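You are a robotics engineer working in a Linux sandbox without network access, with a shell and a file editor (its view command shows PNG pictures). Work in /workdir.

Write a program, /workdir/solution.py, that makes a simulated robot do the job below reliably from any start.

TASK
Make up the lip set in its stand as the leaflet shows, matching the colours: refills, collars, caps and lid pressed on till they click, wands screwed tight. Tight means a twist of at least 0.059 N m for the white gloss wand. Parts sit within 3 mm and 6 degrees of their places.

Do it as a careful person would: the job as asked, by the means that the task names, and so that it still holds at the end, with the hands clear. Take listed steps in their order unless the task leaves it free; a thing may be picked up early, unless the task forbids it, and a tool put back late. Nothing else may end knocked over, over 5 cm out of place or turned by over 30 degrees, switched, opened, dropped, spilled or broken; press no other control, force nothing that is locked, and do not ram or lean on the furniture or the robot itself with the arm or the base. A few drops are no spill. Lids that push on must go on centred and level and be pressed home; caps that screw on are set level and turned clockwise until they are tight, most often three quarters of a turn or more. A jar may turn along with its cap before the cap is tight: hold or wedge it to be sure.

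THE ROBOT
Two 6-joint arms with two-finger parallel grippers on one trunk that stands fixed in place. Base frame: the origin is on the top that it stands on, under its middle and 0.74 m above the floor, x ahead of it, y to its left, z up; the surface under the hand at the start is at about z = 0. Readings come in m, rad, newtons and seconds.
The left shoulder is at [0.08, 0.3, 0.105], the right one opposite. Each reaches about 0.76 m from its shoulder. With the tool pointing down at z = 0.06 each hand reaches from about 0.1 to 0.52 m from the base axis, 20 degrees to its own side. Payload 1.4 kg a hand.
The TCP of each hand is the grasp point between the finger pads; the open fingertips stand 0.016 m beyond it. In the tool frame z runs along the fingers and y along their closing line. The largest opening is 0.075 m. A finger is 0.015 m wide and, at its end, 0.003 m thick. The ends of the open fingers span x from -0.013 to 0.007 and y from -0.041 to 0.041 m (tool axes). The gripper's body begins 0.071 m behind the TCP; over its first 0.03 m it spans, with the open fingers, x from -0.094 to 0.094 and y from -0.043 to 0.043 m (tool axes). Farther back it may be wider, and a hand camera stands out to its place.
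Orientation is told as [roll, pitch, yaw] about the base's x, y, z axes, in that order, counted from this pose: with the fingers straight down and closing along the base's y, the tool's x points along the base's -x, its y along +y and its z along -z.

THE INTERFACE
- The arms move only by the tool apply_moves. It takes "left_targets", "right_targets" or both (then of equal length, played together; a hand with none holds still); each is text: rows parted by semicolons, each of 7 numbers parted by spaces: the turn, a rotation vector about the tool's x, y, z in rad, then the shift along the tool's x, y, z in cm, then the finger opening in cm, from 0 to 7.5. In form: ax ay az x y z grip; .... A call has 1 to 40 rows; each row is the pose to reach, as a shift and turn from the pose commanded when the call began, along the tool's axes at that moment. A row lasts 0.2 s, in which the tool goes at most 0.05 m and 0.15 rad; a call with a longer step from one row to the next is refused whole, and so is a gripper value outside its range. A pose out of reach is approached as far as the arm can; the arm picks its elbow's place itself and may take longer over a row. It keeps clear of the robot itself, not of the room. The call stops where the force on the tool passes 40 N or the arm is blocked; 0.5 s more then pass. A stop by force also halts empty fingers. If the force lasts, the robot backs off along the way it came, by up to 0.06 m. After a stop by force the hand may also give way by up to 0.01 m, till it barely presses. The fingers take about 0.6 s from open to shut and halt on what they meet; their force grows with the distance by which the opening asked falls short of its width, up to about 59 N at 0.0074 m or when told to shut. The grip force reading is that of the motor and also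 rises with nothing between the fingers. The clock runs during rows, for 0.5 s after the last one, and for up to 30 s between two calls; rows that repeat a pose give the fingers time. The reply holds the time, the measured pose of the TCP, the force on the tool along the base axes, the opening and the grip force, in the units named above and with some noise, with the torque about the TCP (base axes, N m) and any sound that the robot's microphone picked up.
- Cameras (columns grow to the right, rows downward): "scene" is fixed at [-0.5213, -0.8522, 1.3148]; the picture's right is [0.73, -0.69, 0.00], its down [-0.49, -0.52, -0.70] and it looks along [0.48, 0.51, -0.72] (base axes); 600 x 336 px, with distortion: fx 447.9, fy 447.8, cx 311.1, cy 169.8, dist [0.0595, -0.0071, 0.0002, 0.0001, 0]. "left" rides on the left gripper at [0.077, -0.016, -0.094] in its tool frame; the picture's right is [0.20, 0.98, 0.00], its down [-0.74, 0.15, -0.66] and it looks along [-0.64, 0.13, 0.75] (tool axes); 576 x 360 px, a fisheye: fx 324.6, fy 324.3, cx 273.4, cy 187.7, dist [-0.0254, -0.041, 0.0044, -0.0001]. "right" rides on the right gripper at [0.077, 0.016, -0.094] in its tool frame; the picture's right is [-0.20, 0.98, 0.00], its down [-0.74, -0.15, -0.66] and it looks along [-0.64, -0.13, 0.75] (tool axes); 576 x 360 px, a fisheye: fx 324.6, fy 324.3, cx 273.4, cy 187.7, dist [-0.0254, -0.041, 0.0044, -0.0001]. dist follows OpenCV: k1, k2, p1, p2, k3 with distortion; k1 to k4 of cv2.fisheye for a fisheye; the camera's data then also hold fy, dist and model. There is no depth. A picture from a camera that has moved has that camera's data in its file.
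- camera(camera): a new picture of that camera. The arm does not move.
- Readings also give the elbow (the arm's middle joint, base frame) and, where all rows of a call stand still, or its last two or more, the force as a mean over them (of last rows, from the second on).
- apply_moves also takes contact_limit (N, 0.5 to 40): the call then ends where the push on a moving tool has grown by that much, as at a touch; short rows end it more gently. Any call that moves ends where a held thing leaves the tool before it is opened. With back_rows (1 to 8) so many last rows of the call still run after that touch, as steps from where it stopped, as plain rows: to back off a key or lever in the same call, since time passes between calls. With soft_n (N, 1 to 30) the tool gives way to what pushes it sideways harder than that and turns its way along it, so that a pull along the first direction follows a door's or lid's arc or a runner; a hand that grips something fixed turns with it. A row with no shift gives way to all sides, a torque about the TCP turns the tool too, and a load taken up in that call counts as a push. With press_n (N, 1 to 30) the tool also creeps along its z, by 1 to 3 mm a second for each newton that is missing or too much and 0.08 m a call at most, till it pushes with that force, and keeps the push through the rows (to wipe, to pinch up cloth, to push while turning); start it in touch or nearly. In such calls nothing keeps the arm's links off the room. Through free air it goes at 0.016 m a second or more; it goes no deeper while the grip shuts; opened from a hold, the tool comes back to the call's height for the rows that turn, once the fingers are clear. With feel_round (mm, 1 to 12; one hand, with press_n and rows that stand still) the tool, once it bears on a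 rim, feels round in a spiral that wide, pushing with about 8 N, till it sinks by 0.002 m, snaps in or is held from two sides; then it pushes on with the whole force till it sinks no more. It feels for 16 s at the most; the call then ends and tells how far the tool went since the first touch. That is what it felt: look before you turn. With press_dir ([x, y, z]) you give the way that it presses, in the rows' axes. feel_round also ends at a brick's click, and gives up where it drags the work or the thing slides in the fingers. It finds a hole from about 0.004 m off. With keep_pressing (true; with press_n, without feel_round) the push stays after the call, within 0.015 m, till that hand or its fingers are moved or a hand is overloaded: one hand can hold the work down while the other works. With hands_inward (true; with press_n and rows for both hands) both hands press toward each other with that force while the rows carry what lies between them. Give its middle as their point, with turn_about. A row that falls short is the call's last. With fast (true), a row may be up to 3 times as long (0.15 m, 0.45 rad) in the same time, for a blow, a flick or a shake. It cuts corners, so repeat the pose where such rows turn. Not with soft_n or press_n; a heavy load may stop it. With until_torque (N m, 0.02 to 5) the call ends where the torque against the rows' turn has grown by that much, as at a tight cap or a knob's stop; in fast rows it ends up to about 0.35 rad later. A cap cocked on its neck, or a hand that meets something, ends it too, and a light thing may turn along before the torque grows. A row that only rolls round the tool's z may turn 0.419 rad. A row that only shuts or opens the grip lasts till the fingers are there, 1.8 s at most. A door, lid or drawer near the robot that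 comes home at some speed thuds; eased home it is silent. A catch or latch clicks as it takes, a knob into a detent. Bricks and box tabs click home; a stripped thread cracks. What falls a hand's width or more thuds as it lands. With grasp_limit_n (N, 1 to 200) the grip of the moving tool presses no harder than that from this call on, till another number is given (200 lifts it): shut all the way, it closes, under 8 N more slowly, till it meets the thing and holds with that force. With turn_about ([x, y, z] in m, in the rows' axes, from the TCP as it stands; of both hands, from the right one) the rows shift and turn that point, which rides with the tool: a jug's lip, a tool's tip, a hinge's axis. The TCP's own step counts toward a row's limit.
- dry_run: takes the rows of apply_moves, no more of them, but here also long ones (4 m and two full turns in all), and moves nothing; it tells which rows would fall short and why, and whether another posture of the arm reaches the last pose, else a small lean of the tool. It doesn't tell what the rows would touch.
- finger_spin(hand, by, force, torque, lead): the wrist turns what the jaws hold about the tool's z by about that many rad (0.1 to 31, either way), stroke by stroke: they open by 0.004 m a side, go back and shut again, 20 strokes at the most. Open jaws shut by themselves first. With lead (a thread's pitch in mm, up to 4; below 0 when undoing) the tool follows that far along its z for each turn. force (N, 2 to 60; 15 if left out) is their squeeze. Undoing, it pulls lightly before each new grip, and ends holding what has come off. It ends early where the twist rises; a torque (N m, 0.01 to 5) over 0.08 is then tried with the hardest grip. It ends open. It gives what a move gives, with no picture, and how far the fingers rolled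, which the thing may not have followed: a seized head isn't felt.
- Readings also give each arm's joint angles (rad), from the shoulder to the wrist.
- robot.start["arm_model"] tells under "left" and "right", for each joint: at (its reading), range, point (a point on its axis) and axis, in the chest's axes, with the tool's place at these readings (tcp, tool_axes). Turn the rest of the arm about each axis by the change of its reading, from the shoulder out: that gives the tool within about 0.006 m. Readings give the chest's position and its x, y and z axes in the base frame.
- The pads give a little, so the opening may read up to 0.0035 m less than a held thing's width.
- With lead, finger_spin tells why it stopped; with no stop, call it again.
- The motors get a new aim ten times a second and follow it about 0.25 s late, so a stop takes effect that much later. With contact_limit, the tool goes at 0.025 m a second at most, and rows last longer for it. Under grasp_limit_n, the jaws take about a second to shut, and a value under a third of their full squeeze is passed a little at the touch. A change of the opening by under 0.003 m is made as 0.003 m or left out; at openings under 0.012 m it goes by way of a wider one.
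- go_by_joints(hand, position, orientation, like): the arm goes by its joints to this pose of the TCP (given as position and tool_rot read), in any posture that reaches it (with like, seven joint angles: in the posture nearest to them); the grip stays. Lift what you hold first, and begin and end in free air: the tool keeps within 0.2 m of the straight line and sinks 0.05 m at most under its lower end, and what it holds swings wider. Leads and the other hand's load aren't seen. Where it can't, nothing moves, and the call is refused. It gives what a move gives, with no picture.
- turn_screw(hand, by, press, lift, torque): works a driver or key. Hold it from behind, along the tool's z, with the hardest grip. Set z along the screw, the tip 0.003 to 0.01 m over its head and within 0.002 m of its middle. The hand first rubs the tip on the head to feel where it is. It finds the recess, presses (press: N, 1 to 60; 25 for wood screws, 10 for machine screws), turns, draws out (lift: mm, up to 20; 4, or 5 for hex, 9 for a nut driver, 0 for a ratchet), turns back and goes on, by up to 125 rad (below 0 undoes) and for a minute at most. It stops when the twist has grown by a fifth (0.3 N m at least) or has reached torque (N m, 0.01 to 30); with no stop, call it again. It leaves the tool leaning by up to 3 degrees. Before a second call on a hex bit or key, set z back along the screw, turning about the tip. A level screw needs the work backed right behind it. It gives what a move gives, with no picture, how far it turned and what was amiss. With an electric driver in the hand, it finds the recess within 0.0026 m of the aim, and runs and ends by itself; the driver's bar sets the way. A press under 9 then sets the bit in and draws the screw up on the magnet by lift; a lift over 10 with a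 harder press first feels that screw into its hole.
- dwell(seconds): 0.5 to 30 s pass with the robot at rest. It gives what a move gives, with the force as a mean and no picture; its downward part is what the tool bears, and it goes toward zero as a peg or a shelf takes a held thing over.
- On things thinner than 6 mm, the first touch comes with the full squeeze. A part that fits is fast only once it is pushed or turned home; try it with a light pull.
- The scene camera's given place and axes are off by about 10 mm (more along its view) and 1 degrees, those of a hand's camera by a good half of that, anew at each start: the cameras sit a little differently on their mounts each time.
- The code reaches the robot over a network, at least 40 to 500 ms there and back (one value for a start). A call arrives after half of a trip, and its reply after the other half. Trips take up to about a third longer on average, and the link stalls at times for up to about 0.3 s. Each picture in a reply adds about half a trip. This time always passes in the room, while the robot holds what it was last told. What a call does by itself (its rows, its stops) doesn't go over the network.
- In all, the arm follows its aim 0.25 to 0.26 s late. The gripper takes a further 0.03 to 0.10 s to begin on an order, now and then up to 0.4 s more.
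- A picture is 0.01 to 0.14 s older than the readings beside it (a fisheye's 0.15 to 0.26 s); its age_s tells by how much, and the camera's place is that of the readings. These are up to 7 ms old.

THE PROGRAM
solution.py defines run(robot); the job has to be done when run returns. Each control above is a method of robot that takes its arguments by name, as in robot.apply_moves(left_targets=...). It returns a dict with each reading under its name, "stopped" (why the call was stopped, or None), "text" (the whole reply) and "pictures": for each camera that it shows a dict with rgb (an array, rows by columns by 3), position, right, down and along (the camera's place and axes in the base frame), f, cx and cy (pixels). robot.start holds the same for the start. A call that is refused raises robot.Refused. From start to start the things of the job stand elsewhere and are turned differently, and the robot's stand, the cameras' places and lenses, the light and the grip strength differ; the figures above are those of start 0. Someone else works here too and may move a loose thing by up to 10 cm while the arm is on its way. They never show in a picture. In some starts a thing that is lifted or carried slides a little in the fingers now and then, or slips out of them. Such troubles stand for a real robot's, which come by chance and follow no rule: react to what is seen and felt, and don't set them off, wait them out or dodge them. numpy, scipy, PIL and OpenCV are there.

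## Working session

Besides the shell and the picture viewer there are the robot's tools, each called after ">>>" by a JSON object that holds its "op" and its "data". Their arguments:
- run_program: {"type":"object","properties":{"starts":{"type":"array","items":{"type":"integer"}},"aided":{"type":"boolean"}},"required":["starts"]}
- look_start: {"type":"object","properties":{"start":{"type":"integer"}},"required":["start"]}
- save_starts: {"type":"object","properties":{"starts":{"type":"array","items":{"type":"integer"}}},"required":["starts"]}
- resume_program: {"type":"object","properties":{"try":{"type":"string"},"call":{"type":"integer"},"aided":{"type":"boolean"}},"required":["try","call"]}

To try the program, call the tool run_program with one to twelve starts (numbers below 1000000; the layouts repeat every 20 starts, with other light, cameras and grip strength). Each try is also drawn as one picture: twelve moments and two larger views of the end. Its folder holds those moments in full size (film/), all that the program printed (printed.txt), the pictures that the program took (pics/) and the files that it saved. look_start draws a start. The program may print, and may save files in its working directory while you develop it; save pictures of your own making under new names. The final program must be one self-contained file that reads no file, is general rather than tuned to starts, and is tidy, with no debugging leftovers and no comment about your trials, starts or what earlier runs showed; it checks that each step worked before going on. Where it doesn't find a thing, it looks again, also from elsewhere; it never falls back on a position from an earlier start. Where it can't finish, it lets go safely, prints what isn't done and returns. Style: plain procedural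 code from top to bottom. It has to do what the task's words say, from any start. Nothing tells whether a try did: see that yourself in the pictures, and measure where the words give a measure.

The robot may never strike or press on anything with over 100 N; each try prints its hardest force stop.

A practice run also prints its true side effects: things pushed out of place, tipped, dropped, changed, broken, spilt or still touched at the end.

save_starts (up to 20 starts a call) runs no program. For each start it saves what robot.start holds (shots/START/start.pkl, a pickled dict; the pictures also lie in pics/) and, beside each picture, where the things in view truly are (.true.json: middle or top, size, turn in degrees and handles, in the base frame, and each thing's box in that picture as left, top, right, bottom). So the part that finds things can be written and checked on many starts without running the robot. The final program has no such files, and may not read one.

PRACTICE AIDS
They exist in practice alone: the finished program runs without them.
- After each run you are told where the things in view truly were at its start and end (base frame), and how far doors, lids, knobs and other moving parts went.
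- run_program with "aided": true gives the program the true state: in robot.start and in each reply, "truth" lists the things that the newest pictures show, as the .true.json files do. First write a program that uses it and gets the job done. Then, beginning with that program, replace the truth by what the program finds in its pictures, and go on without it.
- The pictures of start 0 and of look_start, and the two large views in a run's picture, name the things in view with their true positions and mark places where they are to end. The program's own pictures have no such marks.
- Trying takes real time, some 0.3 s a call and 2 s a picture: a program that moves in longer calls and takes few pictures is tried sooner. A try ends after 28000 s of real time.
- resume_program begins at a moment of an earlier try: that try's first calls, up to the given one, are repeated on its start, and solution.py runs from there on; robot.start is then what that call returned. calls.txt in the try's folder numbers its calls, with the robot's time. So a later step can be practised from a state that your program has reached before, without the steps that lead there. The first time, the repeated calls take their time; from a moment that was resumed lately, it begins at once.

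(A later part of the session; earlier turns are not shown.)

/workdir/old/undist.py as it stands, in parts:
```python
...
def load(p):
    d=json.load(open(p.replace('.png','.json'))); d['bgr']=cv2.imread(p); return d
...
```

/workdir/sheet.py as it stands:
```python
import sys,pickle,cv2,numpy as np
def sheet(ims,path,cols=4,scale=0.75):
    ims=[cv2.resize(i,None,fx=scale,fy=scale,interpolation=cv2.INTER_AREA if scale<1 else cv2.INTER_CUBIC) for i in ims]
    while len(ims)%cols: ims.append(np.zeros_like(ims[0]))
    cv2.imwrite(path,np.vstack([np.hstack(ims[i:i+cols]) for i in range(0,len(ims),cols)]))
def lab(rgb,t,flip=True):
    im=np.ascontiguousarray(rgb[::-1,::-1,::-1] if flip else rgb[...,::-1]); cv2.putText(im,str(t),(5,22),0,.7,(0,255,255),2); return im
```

>>> {"op": "run_program", "data": {"starts": [20,21,22,23,24,25,27,28,30,33,35,36]}}

```text
start 20: the program ran to its end; ended at 47 s after 32 calls; force stops 0; side effects: none; picture: runs/010_start20/film.png
truly, at the start (base frame, m): stone lip set stand middle [0.313, -0.052, 0.015], turned -30.0 degrees; red lipstick case middle [0.275, 0.141, 0.026], turned 92.0 degrees; pink lipstick case middle [0.271, 0.265, 0.026], turned 92.0 degrees; purple lipstick case middle [0.273, 0.203, 0.026], turned 92.0 degrees; orange gloss tube middle [0.334, -0.303, 0.044], turned 95.0 degrees; brown gloss tube middle [0.339, -0.365, 0.044], turned 95.0 degrees; teal gloss tube middle [0.328, -0.241, 0.044], turned 95.0 degrees; green balm pot middle [0.294, 0.322, 0.02], turned 92.0 degrees; red lipstick refill middle [0.343, 0.205, 0.029], turned 92.0 degrees; gold lipstick cap middle [0.411, 0.269, 0.032], turned 92.0 degrees; pink lipstick refill middle [0.345, 0.143, 0.029], turned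 92.0 degrees; gold lipstick cap middle [0.413, 0.207, 0.032], turned 92.0 degrees; purple lipstick refill middle [0.341, 0.267, 0.029], turned 92.0 degrees; gold lipstick cap middle [0.415, 0.145, 0.032], turned 92.0 degrees; gold gloss collar middle [0.259, -0.247, 0.01], turned 95.0 degrees; white gloss wand middle [0.4, -0.235, 0.05], turned 95.0 degrees
truly, at the end (base frame, m): stone lip set stand middle [0.313, -0.052, 0.015], turned -30.0 degrees; red lipstick case middle [0.275, 0.141, 0.026], turned 92.0 degrees; pink lipstick case middle [0.271, 0.265, 0.026], turned 92.0 degrees; purple lipstick case middle [0.273, 0.203, 0.026], turned 92.0 degrees; orange gloss tube middle [0.334, -0.303, 0.044], turned 95.0 degrees; brown gloss tube middle [0.339, -0.365, 0.044], turned 95.0 degrees; teal gloss tube middle [0.328, -0.241, 0.044], turned 95.0 degrees; green balm pot middle [0.294, 0.322, 0.02], turned 92.0 degrees; red lipstick refill middle [0.343, 0.205, 0.029], turned 92.0 degrees; gold lipstick cap middle [0.411, 0.269, 0.032], turned 92.0 degrees; pink lipstick refill middle [0.345, 0.143, 0.029], turned 92.0 degrees; gold lipstick cap middle [0.413, 0.207, 0.032], turned 92.0 degrees; purple lipstick refill middle [0.341, 0.267, 0.029], turned 92.0 degrees; gold lipstick cap middle [0.415, 0.145, 0.032], turned 92.0 degrees; gold gloss collar middle [0.259, -0.247, 0.01], turned 95.0 degrees; white gloss wand middle [0.4, -0.235, 0.05], turned 95.0 degrees

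start 21: the program ran to its end; ended at 44 s after 32 calls; force stops 0; side effects: none; picture: runs/010_start21/film.png
truly, at the start (base frame, m): stone lip set stand middle [0.387, -0.11, 0.015], turned 86.0 degrees; red lipstick case middle [0.308, 0.082, 0.026], turned 90.0 degrees; pink lipstick case middle [0.308, 0.206, 0.026], turned 90.0 degrees; purple lipstick case middle [0.308, 0.144, 0.026], turned 90.0 degrees; orange gloss tube middle [0.385, -0.359, 0.044], turned 88.0 degrees; brown gloss tube middle [0.383, -0.421, 0.044], turned 88.0 degrees; teal gloss tube middle [0.386, -0.297, 0.044], turned 88.0 degrees; green balm pot middle [0.333, 0.263, 0.02], turned 90.0 degrees; red lipstick refill middle [0.378, 0.144, 0.029], turned 90.0 degrees; gold lipstick cap middle [0.448, 0.206, 0.032], turned 90.0 degrees; pink lipstick refill middle [0.378, 0.082, 0.029], turned 90.0 degrees; gold lipstick cap middle [0.448, 0.144, 0.032], turned 90.0 degrees; purple lipstick refill middle [0.378, 0.206, 0.029], turned 90.0 degrees; gold lipstick cap middle [0.448, 0.082, 0.032], turned 90.0 degrees; gold gloss collar middle [0.316, -0.295, 0.01], turned 88.0 degrees; white gloss wand middle [0.458, -0.299, 0.05], turned 88.0 degrees
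truly, at the end (base frame, m): stone lip set stand middle [0.387, -0.11, 0.015], turned 86.0 degrees; red lipstick case middle [0.308, 0.082, 0.026], turned 90.0 degrees; pink lipstick case middle [0.308, 0.206, 0.026], turned 90.0 degrees; purple lipstick case middle [0.308, 0.144, 0.026], turned 90.0 degrees; orange gloss tube middle [0.385, -0.359, 0.044], turned 88.0 degrees; brown gloss tube middle [0.383, -0.421, 0.044], turned 88.0 degrees; teal gloss tube middle [0.386, -0.297, 0.044], turned 88.0 degrees; green balm pot middle [0.333, 0.263, 0.02], turned 90.0 degrees; red lipstick refill middle [0.378, 0.144, 0.029], turned 90.0 degrees; gold lipstick cap middle [0.448, 0.206, 0.032], turned 90.0 degrees; pink lipstick refill middle [0.378, 0.082, 0.029], turned 90.0 degrees; gold lipstick cap middle [0.448, 0.144, 0.032], turned 90.0 degrees; purple lipstick refill middle [0.378, 0.206, 0.029], turned 90.0 degrees; gold lipstick cap middle [0.448, 0.082, 0.032], turned 90.0 degrees; gold gloss collar middle [0.316, -0.295, 0.01], turned 88.0 degrees; white gloss wand middle [0.458, -0.299, 0.05], turned 88.0 degrees

start 22: the program ran to its end; ended at 46 s after 32 calls; force stops 0; side effects: none; picture: runs/010_start22/film.png
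truly, at the start (base frame, m): stone lip set stand middle [0.358, -0.017, 0.015], turned -9.0 degrees; red lipstick case middle [0.316, 0.196, 0.026], turned 92.0 degrees; pink lipstick case middle [0.312, 0.32, 0.026], turned 92.0 degrees; purple lipstick case middle [0.314, 0.258, 0.026], turned 92.0 degrees; orange gloss tube middle [0.394, -0.246, 0.044], turned 87.0 degrees; brown gloss tube middle [0.391, -0.307, 0.044], turned 87.0 degrees; teal gloss tube middle [0.397, -0.184, 0.044], turned 87.0 degrees; green balm pot middle [0.335, 0.377, 0.02], turned 92.0 degrees; red lipstick refill middle [0.384, 0.26, 0.029], turned 92.0 degrees; gold lipstick cap middle [0.452, 0.324, 0.032], turned 92.0 degrees; pink lipstick refill middle [0.386, 0.198, 0.029], turned 92.0 degrees; gold lipstick cap middle [0.454, 0.262, 0.032], turned 92.0 degrees; purple lipstick refill middle [0.382, 0.322, 0.029], turned 92.0 degrees; gold lipstick cap middle [0.456, 0.2, 0.032], turned 92.0 degrees; gold gloss collar middle [0.327, -0.18, 0.01], turned 87.0 degrees; white gloss wand middle [0.469, -0.187, 0.05], turned 87.0 degrees
truly, at the end (base frame, m): stone lip set stand middle [0.358, -0.017, 0.015], turned -9.0 degrees; red lipstick case middle [0.316, 0.196, 0.026], turned 92.0 degrees; pink lipstick case middle [0.312, 0.32, 0.026], turned 92.0 degrees; purple lipstick case middle [0.314, 0.258, 0.026], turned 92.0 degrees; orange gloss tube middle [0.394, -0.246, 0.044], turned 87.0 degrees; brown gloss tube middle [0.391, -0.307, 0.044], turned 87.0 degrees; teal gloss tube middle [0.397, -0.184, 0.044], turned 87.0 degrees; green balm pot middle [0.335, 0.377, 0.02], turned 92.0 degrees; red lipstick refill middle [0.384, 0.26, 0.029], turned 92.0 degrees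; gold lipstick cap middle [0.452, 0.324, 0.032], turned 92.0 degrees; pink lipstick refill middle [0.386, 0.198, 0.029], turned 92.0 degrees; gold lipstick cap middle [0.454, 0.262, 0.032], turned 92.0 degrees; purple lipstick refill middle [0.382, 0.322, 0.029], turned 92.0 degrees; gold lipstick cap middle [0.456, 0.2, 0.032], turned 92.0 degrees; gold gloss collar middle [0.327, -0.18, 0.01], turned 87.0 degrees; white gloss wand middle [0.469, -0.187, 0.05], turned 87.0 degrees

start 23: the program ran to its end; ended at 43 s after 32 calls; force stops 0; side effects: none; picture: runs/010_start23/film.png
truly, at the start (base frame, m): stone lip set stand middle [0.309, 0.024, 0.015], turned -10.0 degrees; red lipstick case middle [0.264, 0.196, 0.026], turned 93.0 degrees; pink lipstick case middle [0.258, 0.32, 0.026], turned 93.0 degrees; purple lipstick case middle [0.261, 0.258, 0.026], turned 93.0 degrees; orange gloss tube middle [0.338, -0.267, 0.044], turned 83.0 degrees; brown gloss tube middle [0.33, -0.329, 0.044], turned 83.0 degrees; teal gloss tube middle [0.346, -0.206, 0.044], turned 83.0 degrees; green balm pot middle [0.281, 0.378, 0.02], turned 93.0 degrees; red lipstick refill middle [0.331, 0.261, 0.029], turned 93.0 degrees; gold lipstick cap middle [0.398, 0.326, 0.032], turned 93.0 degrees; pink lipstick refill middle [0.334, 0.199, 0.029], turned 93.0 degrees; gold lipstick cap middle [0.401, 0.264, 0.032], turned 93.0 degrees; purple lipstick refill middle [0.328, 0.323, 0.029], turned 93.0 degrees; gold lipstick cap middle [0.404, 0.202, 0.032], turned 93.0 degrees; gold gloss collar middle [0.277, -0.197, 0.01], turned 83.0 degrees; white gloss wand middle [0.417, -0.215, 0.05], turned 83.0 degrees
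truly, at the end (base frame, m): stone lip set stand middle [0.309, 0.024, 0.015], turned -10.0 degrees; red lipstick case middle [0.264, 0.196, 0.026], turned 93.0 degrees; pink lipstick case middle [0.258, 0.32, 0.026], turned 93.0 degrees; purple lipstick case middle [0.261, 0.258, 0.026], turned 93.0 degrees; orange gloss tube middle [0.338, -0.267, 0.044], turned 83.0 degrees; brown gloss tube middle [0.33, -0.329, 0.044], turned 83.0 degrees; teal gloss tube middle [0.346, -0.206, 0.044], turned 83.0 degrees; green balm pot middle [0.281, 0.378, 0.02], turned 93.0 degrees; red lipstick refill middle [0.331, 0.261, 0.029], turned 93.0 degrees; gold lipstick cap middle [0.398, 0.326, 0.032], turned 93.0 degrees; pink lipstick refill middle [0.334, 0.199, 0.029], turned 93.0 degrees; gold lipstick cap middle [0.401, 0.264, 0.032], turned 93.0 degrees; purple lipstick refill middle [0.328, 0.323, 0.029], turned 93.0 degrees; gold lipstick cap middle [0.404, 0.202, 0.032], turned 93.0 degrees; gold gloss collar middle [0.277, -0.197, 0.01], turned 83.0 degrees; white gloss wand middle [0.417, -0.215, 0.05], turned 83.0 degrees

start 24: the program ran to its end; ended at 44 s after 32 calls; force stops 0; side effects: none; picture: runs/010_start24/film.png
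truly, at the start (base frame, m): stone lip set stand middle [0.329, -0.142, 0.015], turned -94.0 degrees; red lipstick case middle [0.31, 0.05, 0.026], turned 86.0 degrees; pink lipstick case middle [0.318, 0.173, 0.026], turned 86.0 degrees; purple lipstick case middle [0.314, 0.112, 0.026], turned 86.0 degrees; orange gloss tube middle [0.38, -0.404, 0.044], turned 91.0 degrees; brown gloss tube middle [0.381, -0.466, 0.044], turned 91.0 degrees; teal gloss tube middle [0.379, -0.342, 0.044], turned 91.0 degrees; green balm pot middle [0.346, 0.229, 0.02], turned 86.0 degrees; red lipstick refill middle [0.384, 0.107, 0.029], turned 86.0 degrees; gold lipstick cap middle [0.458, 0.165, 0.032], turned 86.0 degrees; pink lipstick refill middle [0.38, 0.045, 0.029], turned 86.0 degrees; gold lipstick cap middle [0.454, 0.103, 0.032], turned 86.0 degrees; purple lipstick refill middle [0.388, 0.169, 0.029], turned 86.0 degrees; gold lipstick cap middle [0.45, 0.041, 0.032], turned 86.0 degrees; gold gloss collar middle [0.309, -0.343, 0.01], turned 91.0 degrees; white gloss wand middle [0.451, -0.341, 0.05], turned 91.0 degrees
truly, at the end (base frame, m): stone lip set stand middle [0.329, -0.142, 0.015], turned -94.0 degrees; red lipstick case middle [0.31, 0.05, 0.026], turned 86.0 degrees; pink lipstick case middle [0.318, 0.173, 0.026], turned 86.0 degrees; purple lipstick case middle [0.314, 0.112, 0.026], turned 86.0 degrees; orange gloss tube middle [0.38, -0.404, 0.044], turned 91.0 degrees; brown gloss tube middle [0.381, -0.466, 0.044], turned 91.0 degrees; teal gloss tube middle [0.379, -0.342, 0.044], turned 91.0 degrees; green balm pot middle [0.346, 0.229, 0.02], turned 86.0 degrees; red lipstick refill middle [0.384, 0.107, 0.029], turned 86.0 degrees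; gold lipstick cap middle [0.458, 0.165, 0.032], turned 86.0 degrees; pink lipstick refill middle [0.38, 0.045, 0.029], turned 86.0 degrees; gold lipstick cap middle [0.454, 0.103, 0.032], turned 86.0 degrees; purple lipstick refill middle [0.388, 0.169, 0.029], turned 86.0 degrees; gold lipstick cap middle [0.45, 0.041, 0.032], turned 86.0 degrees; gold gloss collar middle [0.309, -0.343, 0.01], turned 91.0 degrees; white gloss wand middle [0.451, -0.341, 0.05], turned 91.0 degrees

start 25: the program ran to its end; ended at 53 s after 32 calls; force stops 0; side effects: none; picture: runs/010_start25/film.png
truly, at the start (base frame, m): stone lip set stand middle [0.35, -0.134, 0.015], turned 163.0 degrees; red lipstick case middle [0.322, 0.029, 0.026], turned 90.0 degrees; pink lipstick case middle [0.323, 0.153, 0.026], turned 90.0 degrees; purple lipstick case middle [0.322, 0.091, 0.026], turned 90.0 degrees; orange gloss tube middle [0.385, -0.399, 0.044], turned 95.0 degrees; brown gloss tube middle [0.39, -0.461, 0.044], turned 95.0 degrees; teal gloss tube middle [0.38, -0.337, 0.044], turned 95.0 degrees; green balm pot middle [0.348, 0.21, 0.02], turned 90.0 degrees; red lipstick refill middle [0.392, 0.09, 0.029], turned 90.0 degrees; gold lipstick cap middle [0.463, 0.152, 0.032], turned 90.0 degrees; pink lipstick refill middle [0.392, 0.028, 0.029], turned 90.0 degrees; gold lipstick cap middle [0.462, 0.09, 0.032], turned 90.0 degrees; purple lipstick refill middle [0.393, 0.152, 0.029], turned 90.0 degrees; gold lipstick cap middle [0.462, 0.028, 0.032], turned 90.0 degrees; gold gloss collar middle [0.31, -0.343, 0.01], turned 95.0 degrees; white gloss wand middle [0.452, -0.331, 0.05], turned 95.0 degrees
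truly, at the end (base frame, m): stone lip set stand middle [0.35, -0.134, 0.015], turned 163.0 degrees; red lipstick case middle [0.322, 0.029, 0.026], turned 90.0 degrees; pink lipstick case middle [0.323, 0.153, 0.026], turned 90.0 degrees; purple lipstick case middle [0.322, 0.091, 0.026], turned 90.0 degrees; orange gloss tube middle [0.385, -0.399, 0.044], turned 95.0 degrees; brown gloss tube middle [0.39, -0.461, 0.044], turned 95.0 degrees; teal gloss tube middle [0.38, -0.337, 0.044], turned 95.0 degrees; green balm pot middle [0.348, 0.21, 0.02], turned 90.0 degrees; red lipstick refill middle [0.392, 0.09, 0.029], turned 90.0 degrees; gold lipstick cap middle [0.463, 0.152, 0.032], turned 90.0 degrees; pink lipstick refill middle [0.392, 0.028, 0.029], turned 90.0 degrees; gold lipstick cap middle [0.462, 0.09, 0.032], turned 90.0 degrees; purple lipstick refill middle [0.393, 0.152, 0.029], turned 90.0 degrees; gold lipstick cap middle [0.462, 0.028, 0.032], turned 90.0 degrees; gold gloss collar middle [0.31, -0.343, 0.01], turned 95.0 degrees; white gloss wand middle [0.452, -0.331, 0.05], turned 95.0 degrees

start 27: the program ran to its end; ended at 53 s after 32 calls; force stops 0; side effects: none; picture: runs/010_start27/film.png
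truly, at the start (base frame, m): stone lip set stand middle [0.371, -0.156, 0.015], turned 158.0 degrees; red lipstick case middle [0.326, 0.022, 0.026], turned 94.0 degrees; pink lipstick case middle [0.316, 0.145, 0.026], turned 94.0 degrees; purple lipstick case middle [0.321, 0.083, 0.026], turned 94.0 degrees; orange gloss tube middle [0.39, -0.425, 0.044], turned 83.0 degrees; brown gloss tube middle [0.383, -0.487, 0.044], turned 83.0 degrees; teal gloss tube middle [0.397, -0.364, 0.044], turned 83.0 degrees; green balm pot middle [0.337, 0.204, 0.02], turned 94.0 degrees; red lipstick refill middle [0.391, 0.089, 0.029], turned 94.0 degrees; gold lipstick cap middle [0.456, 0.156, 0.032], turned 94.0 degrees; pink lipstick refill middle [0.396, 0.027, 0.029], turned 94.0 degrees; gold lipstick cap middle [0.461, 0.094, 0.032], turned 94.0 degrees; purple lipstick refill middle [0.386, 0.151, 0.029], turned 94.0 degrees; gold lipstick cap middle [0.466, 0.032, 0.032], turned 94.0 degrees; gold gloss collar middle [0.328, -0.356, 0.01], turned 83.0 degrees; white gloss wand middle [0.469, -0.372, 0.05], turned 83.0 degrees
truly, at the end (base frame, m): stone lip set stand middle [0.371, -0.156, 0.015], turned 158.0 degrees; red lipstick case middle [0.326, 0.022, 0.026], turned 94.0 degrees; pink lipstick case middle [0.316, 0.145, 0.026], turned 94.0 degrees; purple lipstick case middle [0.321, 0.083, 0.026], turned 94.0 degrees; orange gloss tube middle [0.39, -0.425, 0.044], turned 83.0 degrees; brown gloss tube middle [0.383, -0.487, 0.044], turned 83.0 degrees; teal gloss tube middle [0.397, -0.364, 0.044], turned 83.0 degrees; green balm pot middle [0.337, 0.204, 0.02], turned 94.0 degrees; red lipstick refill middle [0.391, 0.089, 0.029], turned 94.0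 degrees; gold lipstick cap middle [0.456, 0.156, 0.032], turned 94.0 degrees; pink lipstick refill middle [0.396, 0.027, 0.029], turned 94.0 degrees; gold lipstick cap middle [0.461, 0.094, 0.032], turned 94.0 degrees; purple lipstick refill middle [0.386, 0.151, 0.029], turned 94.0 degrees; gold lipstick cap middle [0.466, 0.032, 0.032], turned 94.0 degrees; gold gloss collar middle [0.328, -0.356, 0.01], turned 83.0 degrees; white gloss wand middle [0.469, -0.372, 0.05], turned 83.0 degrees

start 28: the program ran to its end; ended at 54 s after 32 calls; force stops 0; side effects: none; picture: runs/010_start28/film.png
truly, at the start (base frame, m): stone lip set stand middle [0.29, -0.14, 0.015], turned 178.0 degrees; red lipstick case middle [0.221, 0.076, 0.026], turned 88.0 degrees; pink lipstick case middle [0.225, 0.2, 0.026], turned 88.0 degrees; purple lipstick case middle [0.223, 0.138, 0.026], turned 88.0 degrees; orange gloss tube middle [0.297, -0.37, 0.044], turned 90.0 degrees; brown gloss tube middle [0.297, -0.432, 0.044], turned 90.0 degrees; teal gloss tube middle [0.297, -0.308, 0.044], turned 90.0 degrees; green balm pot middle [0.252, 0.256, 0.02], turned 88.0 degrees; red lipstick refill middle [0.293, 0.136, 0.029], turned 88.0 degrees; gold lipstick cap middle [0.365, 0.195, 0.032], turned 88.0 degrees; pink lipstick refill middle [0.291, 0.074, 0.029], turned 88.0 degrees; gold lipstick cap middle [0.363, 0.133, 0.032], turned 88.0 degrees; purple lipstick refill middle [0.295, 0.198, 0.029], turned 88.0 degrees; gold lipstick cap middle [0.361, 0.071, 0.032], turned 88.0 degrees; gold gloss collar middle [0.227, -0.308, 0.01], turned 90.0 degrees; white gloss wand middle [0.369, -0.309, 0.05], turned 90.0 degrees
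truly, at the end (base frame, m): stone lip set stand middle [0.29, -0.14, 0.015], turned 178.0 degrees; red lipstick case middle [0.221, 0.076, 0.026], turned 88.0 degrees; pink lipstick case middle [0.225, 0.2, 0.026], turned 88.0 degrees; purple lipstick case middle [0.223, 0.138, 0.026], turned 88.0 degrees; orange gloss tube middle [0.297, -0.37, 0.044], turned 90.0 degrees; brown gloss tube middle [0.297, -0.432, 0.044], turned 90.0 degrees; teal gloss tube middle [0.297, -0.308, 0.044], turned 90.0 degrees; green balm pot middle [0.252, 0.256, 0.02], turned 88.0 degrees; red lipstick refill middle [0.293, 0.136, 0.029], turned 88.0 degrees; gold lipstick cap middle [0.365, 0.195, 0.032], turned 88.0 degrees; pink lipstick refill middle [0.291, 0.074, 0.029], turned 88.0 degrees; gold lipstick cap middle [0.363, 0.133, 0.032], turned 88.0 degrees; purple lipstick refill middle [0.295, 0.198, 0.029], turned 88.0 degrees; gold lipstick cap middle [0.361, 0.071, 0.032], turned 88.0 degrees; gold gloss collar middle [0.227, -0.308, 0.01], turned 90.0 degrees; white gloss wand middle [0.369, -0.309, 0.05], turned 90.0 degrees

start 30: the program ran to its end; ended at 53 s after 32 calls; force stops 0; side effects: none; picture: runs/010_start30/film.png
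truly, at the start (base frame, m): stone lip set stand middle [0.247, 0.023, 0.015], turned -173.0 degrees; red lipstick case middle [0.208, 0.173, 0.026], turned 89.0 degrees; pink lipstick case middle [0.209, 0.297, 0.026], turned 89.0 degrees; purple lipstick case middle [0.209, 0.235, 0.026], turned 89.0 degrees; orange gloss tube middle [0.286, -0.25, 0.044], turned 84.0 degrees; brown gloss tube middle [0.279, -0.312, 0.044], turned 84.0 degrees; teal gloss tube middle [0.292, -0.189, 0.044], turned 84.0 degrees; green balm pot middle [0.235, 0.354, 0.02], turned 89.0 degrees; red lipstick refill middle [0.279, 0.234, 0.029], turned 89.0 degrees; gold lipstick cap middle [0.349, 0.296, 0.032], turned 89.0 degrees; pink lipstick refill middle [0.278, 0.172, 0.029], turned 89.0 degrees; gold lipstick cap middle [0.349, 0.234, 0.032], turned 89.0 degrees; purple lipstick refill middle [0.279, 0.296, 0.029], turned 89.0 degrees; gold lipstick cap middle [0.348, 0.172, 0.032], turned 89.0 degrees; white gloss wand middle [0.364, -0.196, 0.05], turned 84.0 degrees; white gloss wand middle [0.357, -0.258, 0.05], turned 84.0 degrees
truly, at the end (base frame, m): stone lip set stand middle [0.247, 0.023, 0.015], turned -173.0 degrees; red lipstick case middle [0.208, 0.173, 0.026], turned 89.0 degrees; pink lipstick case middle [0.209, 0.297, 0.026], turned 89.0 degrees; purple lipstick case middle [0.209, 0.235, 0.026], turned 89.0 degrees; orange gloss tube middle [0.286, -0.25, 0.044], turned 84.0 degrees; brown gloss tube middle [0.279, -0.312, 0.044], turned 84.0 degrees; teal gloss tube middle [0.292, -0.189, 0.044], turned 84.0 degrees; green balm pot middle [0.235, 0.354, 0.02], turned 89.0 degrees; red lipstick refill middle [0.279, 0.234, 0.029], turned 89.0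 degrees; gold lipstick cap middle [0.349, 0.296, 0.032], turned 89.0 degrees; pink lipstick refill middle [0.278, 0.172, 0.029], turned 89.0 degrees; gold lipstick cap middle [0.349, 0.234, 0.032], turned 89.0 degrees; purple lipstick refill middle [0.279, 0.296, 0.029], turned 89.0 degrees; gold lipstick cap middle [0.348, 0.172, 0.032], turned 89.0 degrees; gold gloss collar middle [0.223, -0.181, 0.01], turned 84.0 degrees; white gloss wand middle [0.364, -0.196, 0.05], turned 84.0 degrees

start 33: the program ran to its end; ended at 43 s after 32 calls; force stops 0; side effects: none; picture: runs/010_start33/film.png
truly, at the start (base frame, m): stone lip set stand middle [0.23, 0.034, 0.015], turned 161.0 degrees; red lipstick case middle [0.215, 0.224, 0.026], turned 87.0 degrees; pink lipstick case middle [0.222, 0.347, 0.026], turned 87.0 degrees; purple lipstick case middle [0.218, 0.286, 0.026], turned 87.0 degrees; orange gloss tube middle [0.291, -0.203, 0.044], turned 92.0 degrees; brown gloss tube middle [0.293, -0.265, 0.044], turned 92.0 degrees; teal gloss tube middle [0.289, -0.141, 0.044], turned 92.0 degrees; green balm pot middle [0.25, 0.403, 0.02], turned 87.0 degrees; red lipstick refill middle [0.288, 0.282, 0.029], turned 87.0 degrees; gold lipstick cap middle [0.361, 0.34, 0.032], turned 87.0 degrees; pink lipstick refill middle [0.284, 0.22, 0.029], turned 87.0 degrees; gold lipstick cap middle [0.358, 0.278, 0.032], turned 87.0 degrees; purple lipstick refill middle [0.291, 0.343, 0.029], turned 87.0 degrees; gold lipstick cap middle [0.354, 0.216, 0.032], turned 87.0 degrees; gold gloss collar middle [0.219, -0.143, 0.01], turned 92.0 degrees; white gloss wand middle [0.361, -0.138, 0.05], turned 92.0 degrees
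truly, at the end (base frame, m): stone lip set stand middle [0.23, 0.034, 0.015], turned 161.0 degrees; red lipstick case middle [0.215, 0.224, 0.026], turned 87.0 degrees; pink lipstick case middle [0.222, 0.347, 0.026], turned 87.0 degrees; purple lipstick case middle [0.218, 0.286, 0.026], turned 87.0 degrees; orange gloss tube middle [0.291, -0.203, 0.044], turned 92.0 degrees; brown gloss tube middle [0.293, -0.265, 0.044], turned 92.0 degrees; teal gloss tube middle [0.289, -0.141, 0.044], turned 92.0 degrees; green balm pot middle [0.25, 0.403, 0.02], turned 87.0 degrees; red lipstick refill middle [0.288, 0.282, 0.029], turned 87.0 degrees; gold lipstick cap middle [0.361, 0.34, 0.032], turned 87.0 degrees; pink lipstick refill middle [0.284, 0.22, 0.029], turned 87.0 degrees; gold lipstick cap middle [0.358, 0.278, 0.032], turned 87.0 degrees; purple lipstick refill middle [0.291, 0.343, 0.029], turned 87.0 degrees; gold lipstick cap middle [0.354, 0.216, 0.032], turned 87.0 degrees; gold gloss collar middle [0.219, -0.143, 0.01], turned 92.0 degrees; white gloss wand middle [0.361, -0.138, 0.05], turned 92.0 degrees

start 35: the program ran to its end; ended at 43 s after 32 calls; force stops 0; side effects: none; picture: runs/010_start35/film.png
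truly, at the start (base frame, m): stone lip set stand middle [0.436, -0.042, 0.015], turned -102.0 degrees; red lipstick case middle [0.309, 0.15, 0.026], turned 88.0 degrees; pink lipstick case middle [0.313, 0.274, 0.026], turned 88.0 degrees; purple lipstick case middle [0.311, 0.212, 0.026], turned 88.0 degrees; orange gloss tube middle [0.397, -0.305, 0.044], turned 93.0 degrees; brown gloss tube middle [0.4, -0.367, 0.044], turned 93.0 degrees; teal gloss tube middle [0.394, -0.243, 0.044], turned 93.0 degrees; green balm pot middle [0.34, 0.33, 0.02], turned 88.0 degrees; red lipstick refill middle [0.381, 0.209, 0.029], turned 88.0 degrees; gold lipstick cap middle [0.453, 0.269, 0.032], turned 88.0 degrees; pink lipstick refill middle [0.379, 0.147, 0.029], turned 88.0 degrees; gold lipstick cap middle [0.451, 0.207, 0.032], turned 88.0 degrees; purple lipstick refill middle [0.383, 0.271, 0.029], turned 88.0 degrees; gold lipstick cap middle [0.449, 0.145, 0.032], turned 88.0 degrees; gold gloss collar middle [0.324, -0.246, 0.01], turned 93.0 degrees; white gloss wand middle [0.466, -0.239, 0.05], turned 93.0 degrees
truly, at the end (base frame, m): stone lip set stand middle [0.436, -0.042, 0.015], turned -102.0 degrees; red lipstick case middle [0.309, 0.15, 0.026], turned 88.0 degrees; pink lipstick case middle [0.313, 0.274, 0.026], turned 88.0 degrees; purple lipstick case middle [0.311, 0.212, 0.026], turned 88.0 degrees; orange gloss tube middle [0.397, -0.305, 0.044], turned 93.0 degrees; brown gloss tube middle [0.4, -0.367, 0.044], turned 93.0 degrees; teal gloss tube middle [0.394, -0.243, 0.044], turned 93.0 degrees; green balm pot middle [0.34, 0.33, 0.02], turned 88.0 degrees; red lipstick refill middle [0.381, 0.209, 0.029], turned 88.0 degrees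; gold lipstick cap middle [0.453, 0.269, 0.032], turned 88.0 degrees; pink lipstick refill middle [0.379, 0.147, 0.029], turned 88.0 degrees; gold lipstick cap middle [0.451, 0.207, 0.032], turned 88.0 degrees; purple lipstick refill middle [0.383, 0.271, 0.029], turned 88.0 degrees; gold lipstick cap middle [0.449, 0.145, 0.032], turned 88.0 degrees; gold gloss collar middle [0.324, -0.246, 0.01], turned 93.0 degrees; white gloss wand middle [0.466, -0.239, 0.05], turned 93.0 degrees

start 36: the program ran to its end; ended at 47 s after 32 calls; force stops 0; side effects: none; picture: runs/010_start36/film.png
truly, at the start (base frame, m): stone lip set stand middle [0.316, 0.056, 0.015], turned -81.0 degrees; red lipstick case middle [0.272, 0.237, 0.026], turned 94.0 degrees; pink lipstick case middle [0.264, 0.36, 0.026], turned 94.0 degrees; purple lipstick case middle [0.268, 0.299, 0.026], turned 94.0 degrees; orange gloss tube middle [0.337, -0.192, 0.044], turned 92.0 degrees; brown gloss tube middle [0.339, -0.254, 0.044], turned 92.0 degrees; teal gloss tube middle [0.334, -0.13, 0.044], turned 92.0 degrees; green balm pot middle [0.285, 0.419, 0.02], turned 94.0 degrees; red lipstick refill middle [0.338, 0.303, 0.029], turned 94.0 degrees; gold lipstick cap middle [0.404, 0.37, 0.032], turned 94.0 degrees; pink lipstick refill middle [0.342, 0.241, 0.029], turned 94.0 degrees; gold lipstick cap middle [0.408, 0.308, 0.032], turned 94.0 degrees; purple lipstick refill middle [0.334, 0.365, 0.029], turned 94.0 degrees; gold lipstick cap middle [0.412, 0.246, 0.032], turned 94.0 degrees; gold gloss collar middle [0.264, -0.133, 0.01], turned 92.0 degrees; white gloss wand middle [0.406, -0.127, 0.05], turned 92.0 degrees
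truly, at the end (base frame, m): stone lip set stand middle [0.316, 0.056, 0.015], turned -81.0 degrees; red lipstick case middle [0.272, 0.237, 0.026], turned 94.0 degrees; pink lipstick case middle [0.264, 0.36, 0.026], turned 94.0 degrees; purple lipstick case middle [0.268, 0.299, 0.026], turned 94.0 degrees; orange gloss tube middle [0.337, -0.192, 0.044], turned 92.0 degrees; brown gloss tube middle [0.339, -0.254, 0.044], turned 92.0 degrees; teal gloss tube middle [0.334, -0.13, 0.044], turned 92.0 degrees; green balm pot middle [0.285, 0.419, 0.02], turned 94.0 degrees; red lipstick refill middle [0.338, 0.303, 0.029], turned 94.0 degrees; gold lipstick cap middle [0.404, 0.37, 0.032], turned 94.0 degrees; pink lipstick refill middle [0.342, 0.241, 0.029], turned 94.0 degrees; gold lipstick cap middle [0.408, 0.308, 0.032], turned 94.0 degrees; purple lipstick refill middle [0.334, 0.365, 0.029], turned 94.0 degrees; gold lipstick cap middle [0.412, 0.246, 0.032], turned 94.0 degrees; gold gloss collar middle [0.264, -0.133, 0.01], turned 92.0 degrees; white gloss wand middle [0.406, -0.127, 0.05], turned 92.0 degrees
```

```bash
cd /workdir && python - <<'E'
import pickle
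from sheet import *
ims=[]
for s in (27,33):
    st,C=pickle.load(open(f'runs/010_start{s}/calls.pkl','rb'))
    ims+=[lab(list(r['pictures'].values())[0]['rgb'],i) for i,(n,k,r) in enumerate(c for c in C if c[0]=='camera')]
    ims.append(ims[0]*0)
sheet(ims,'v/a.png',5,.62)
E
```

```text
(no output)
```

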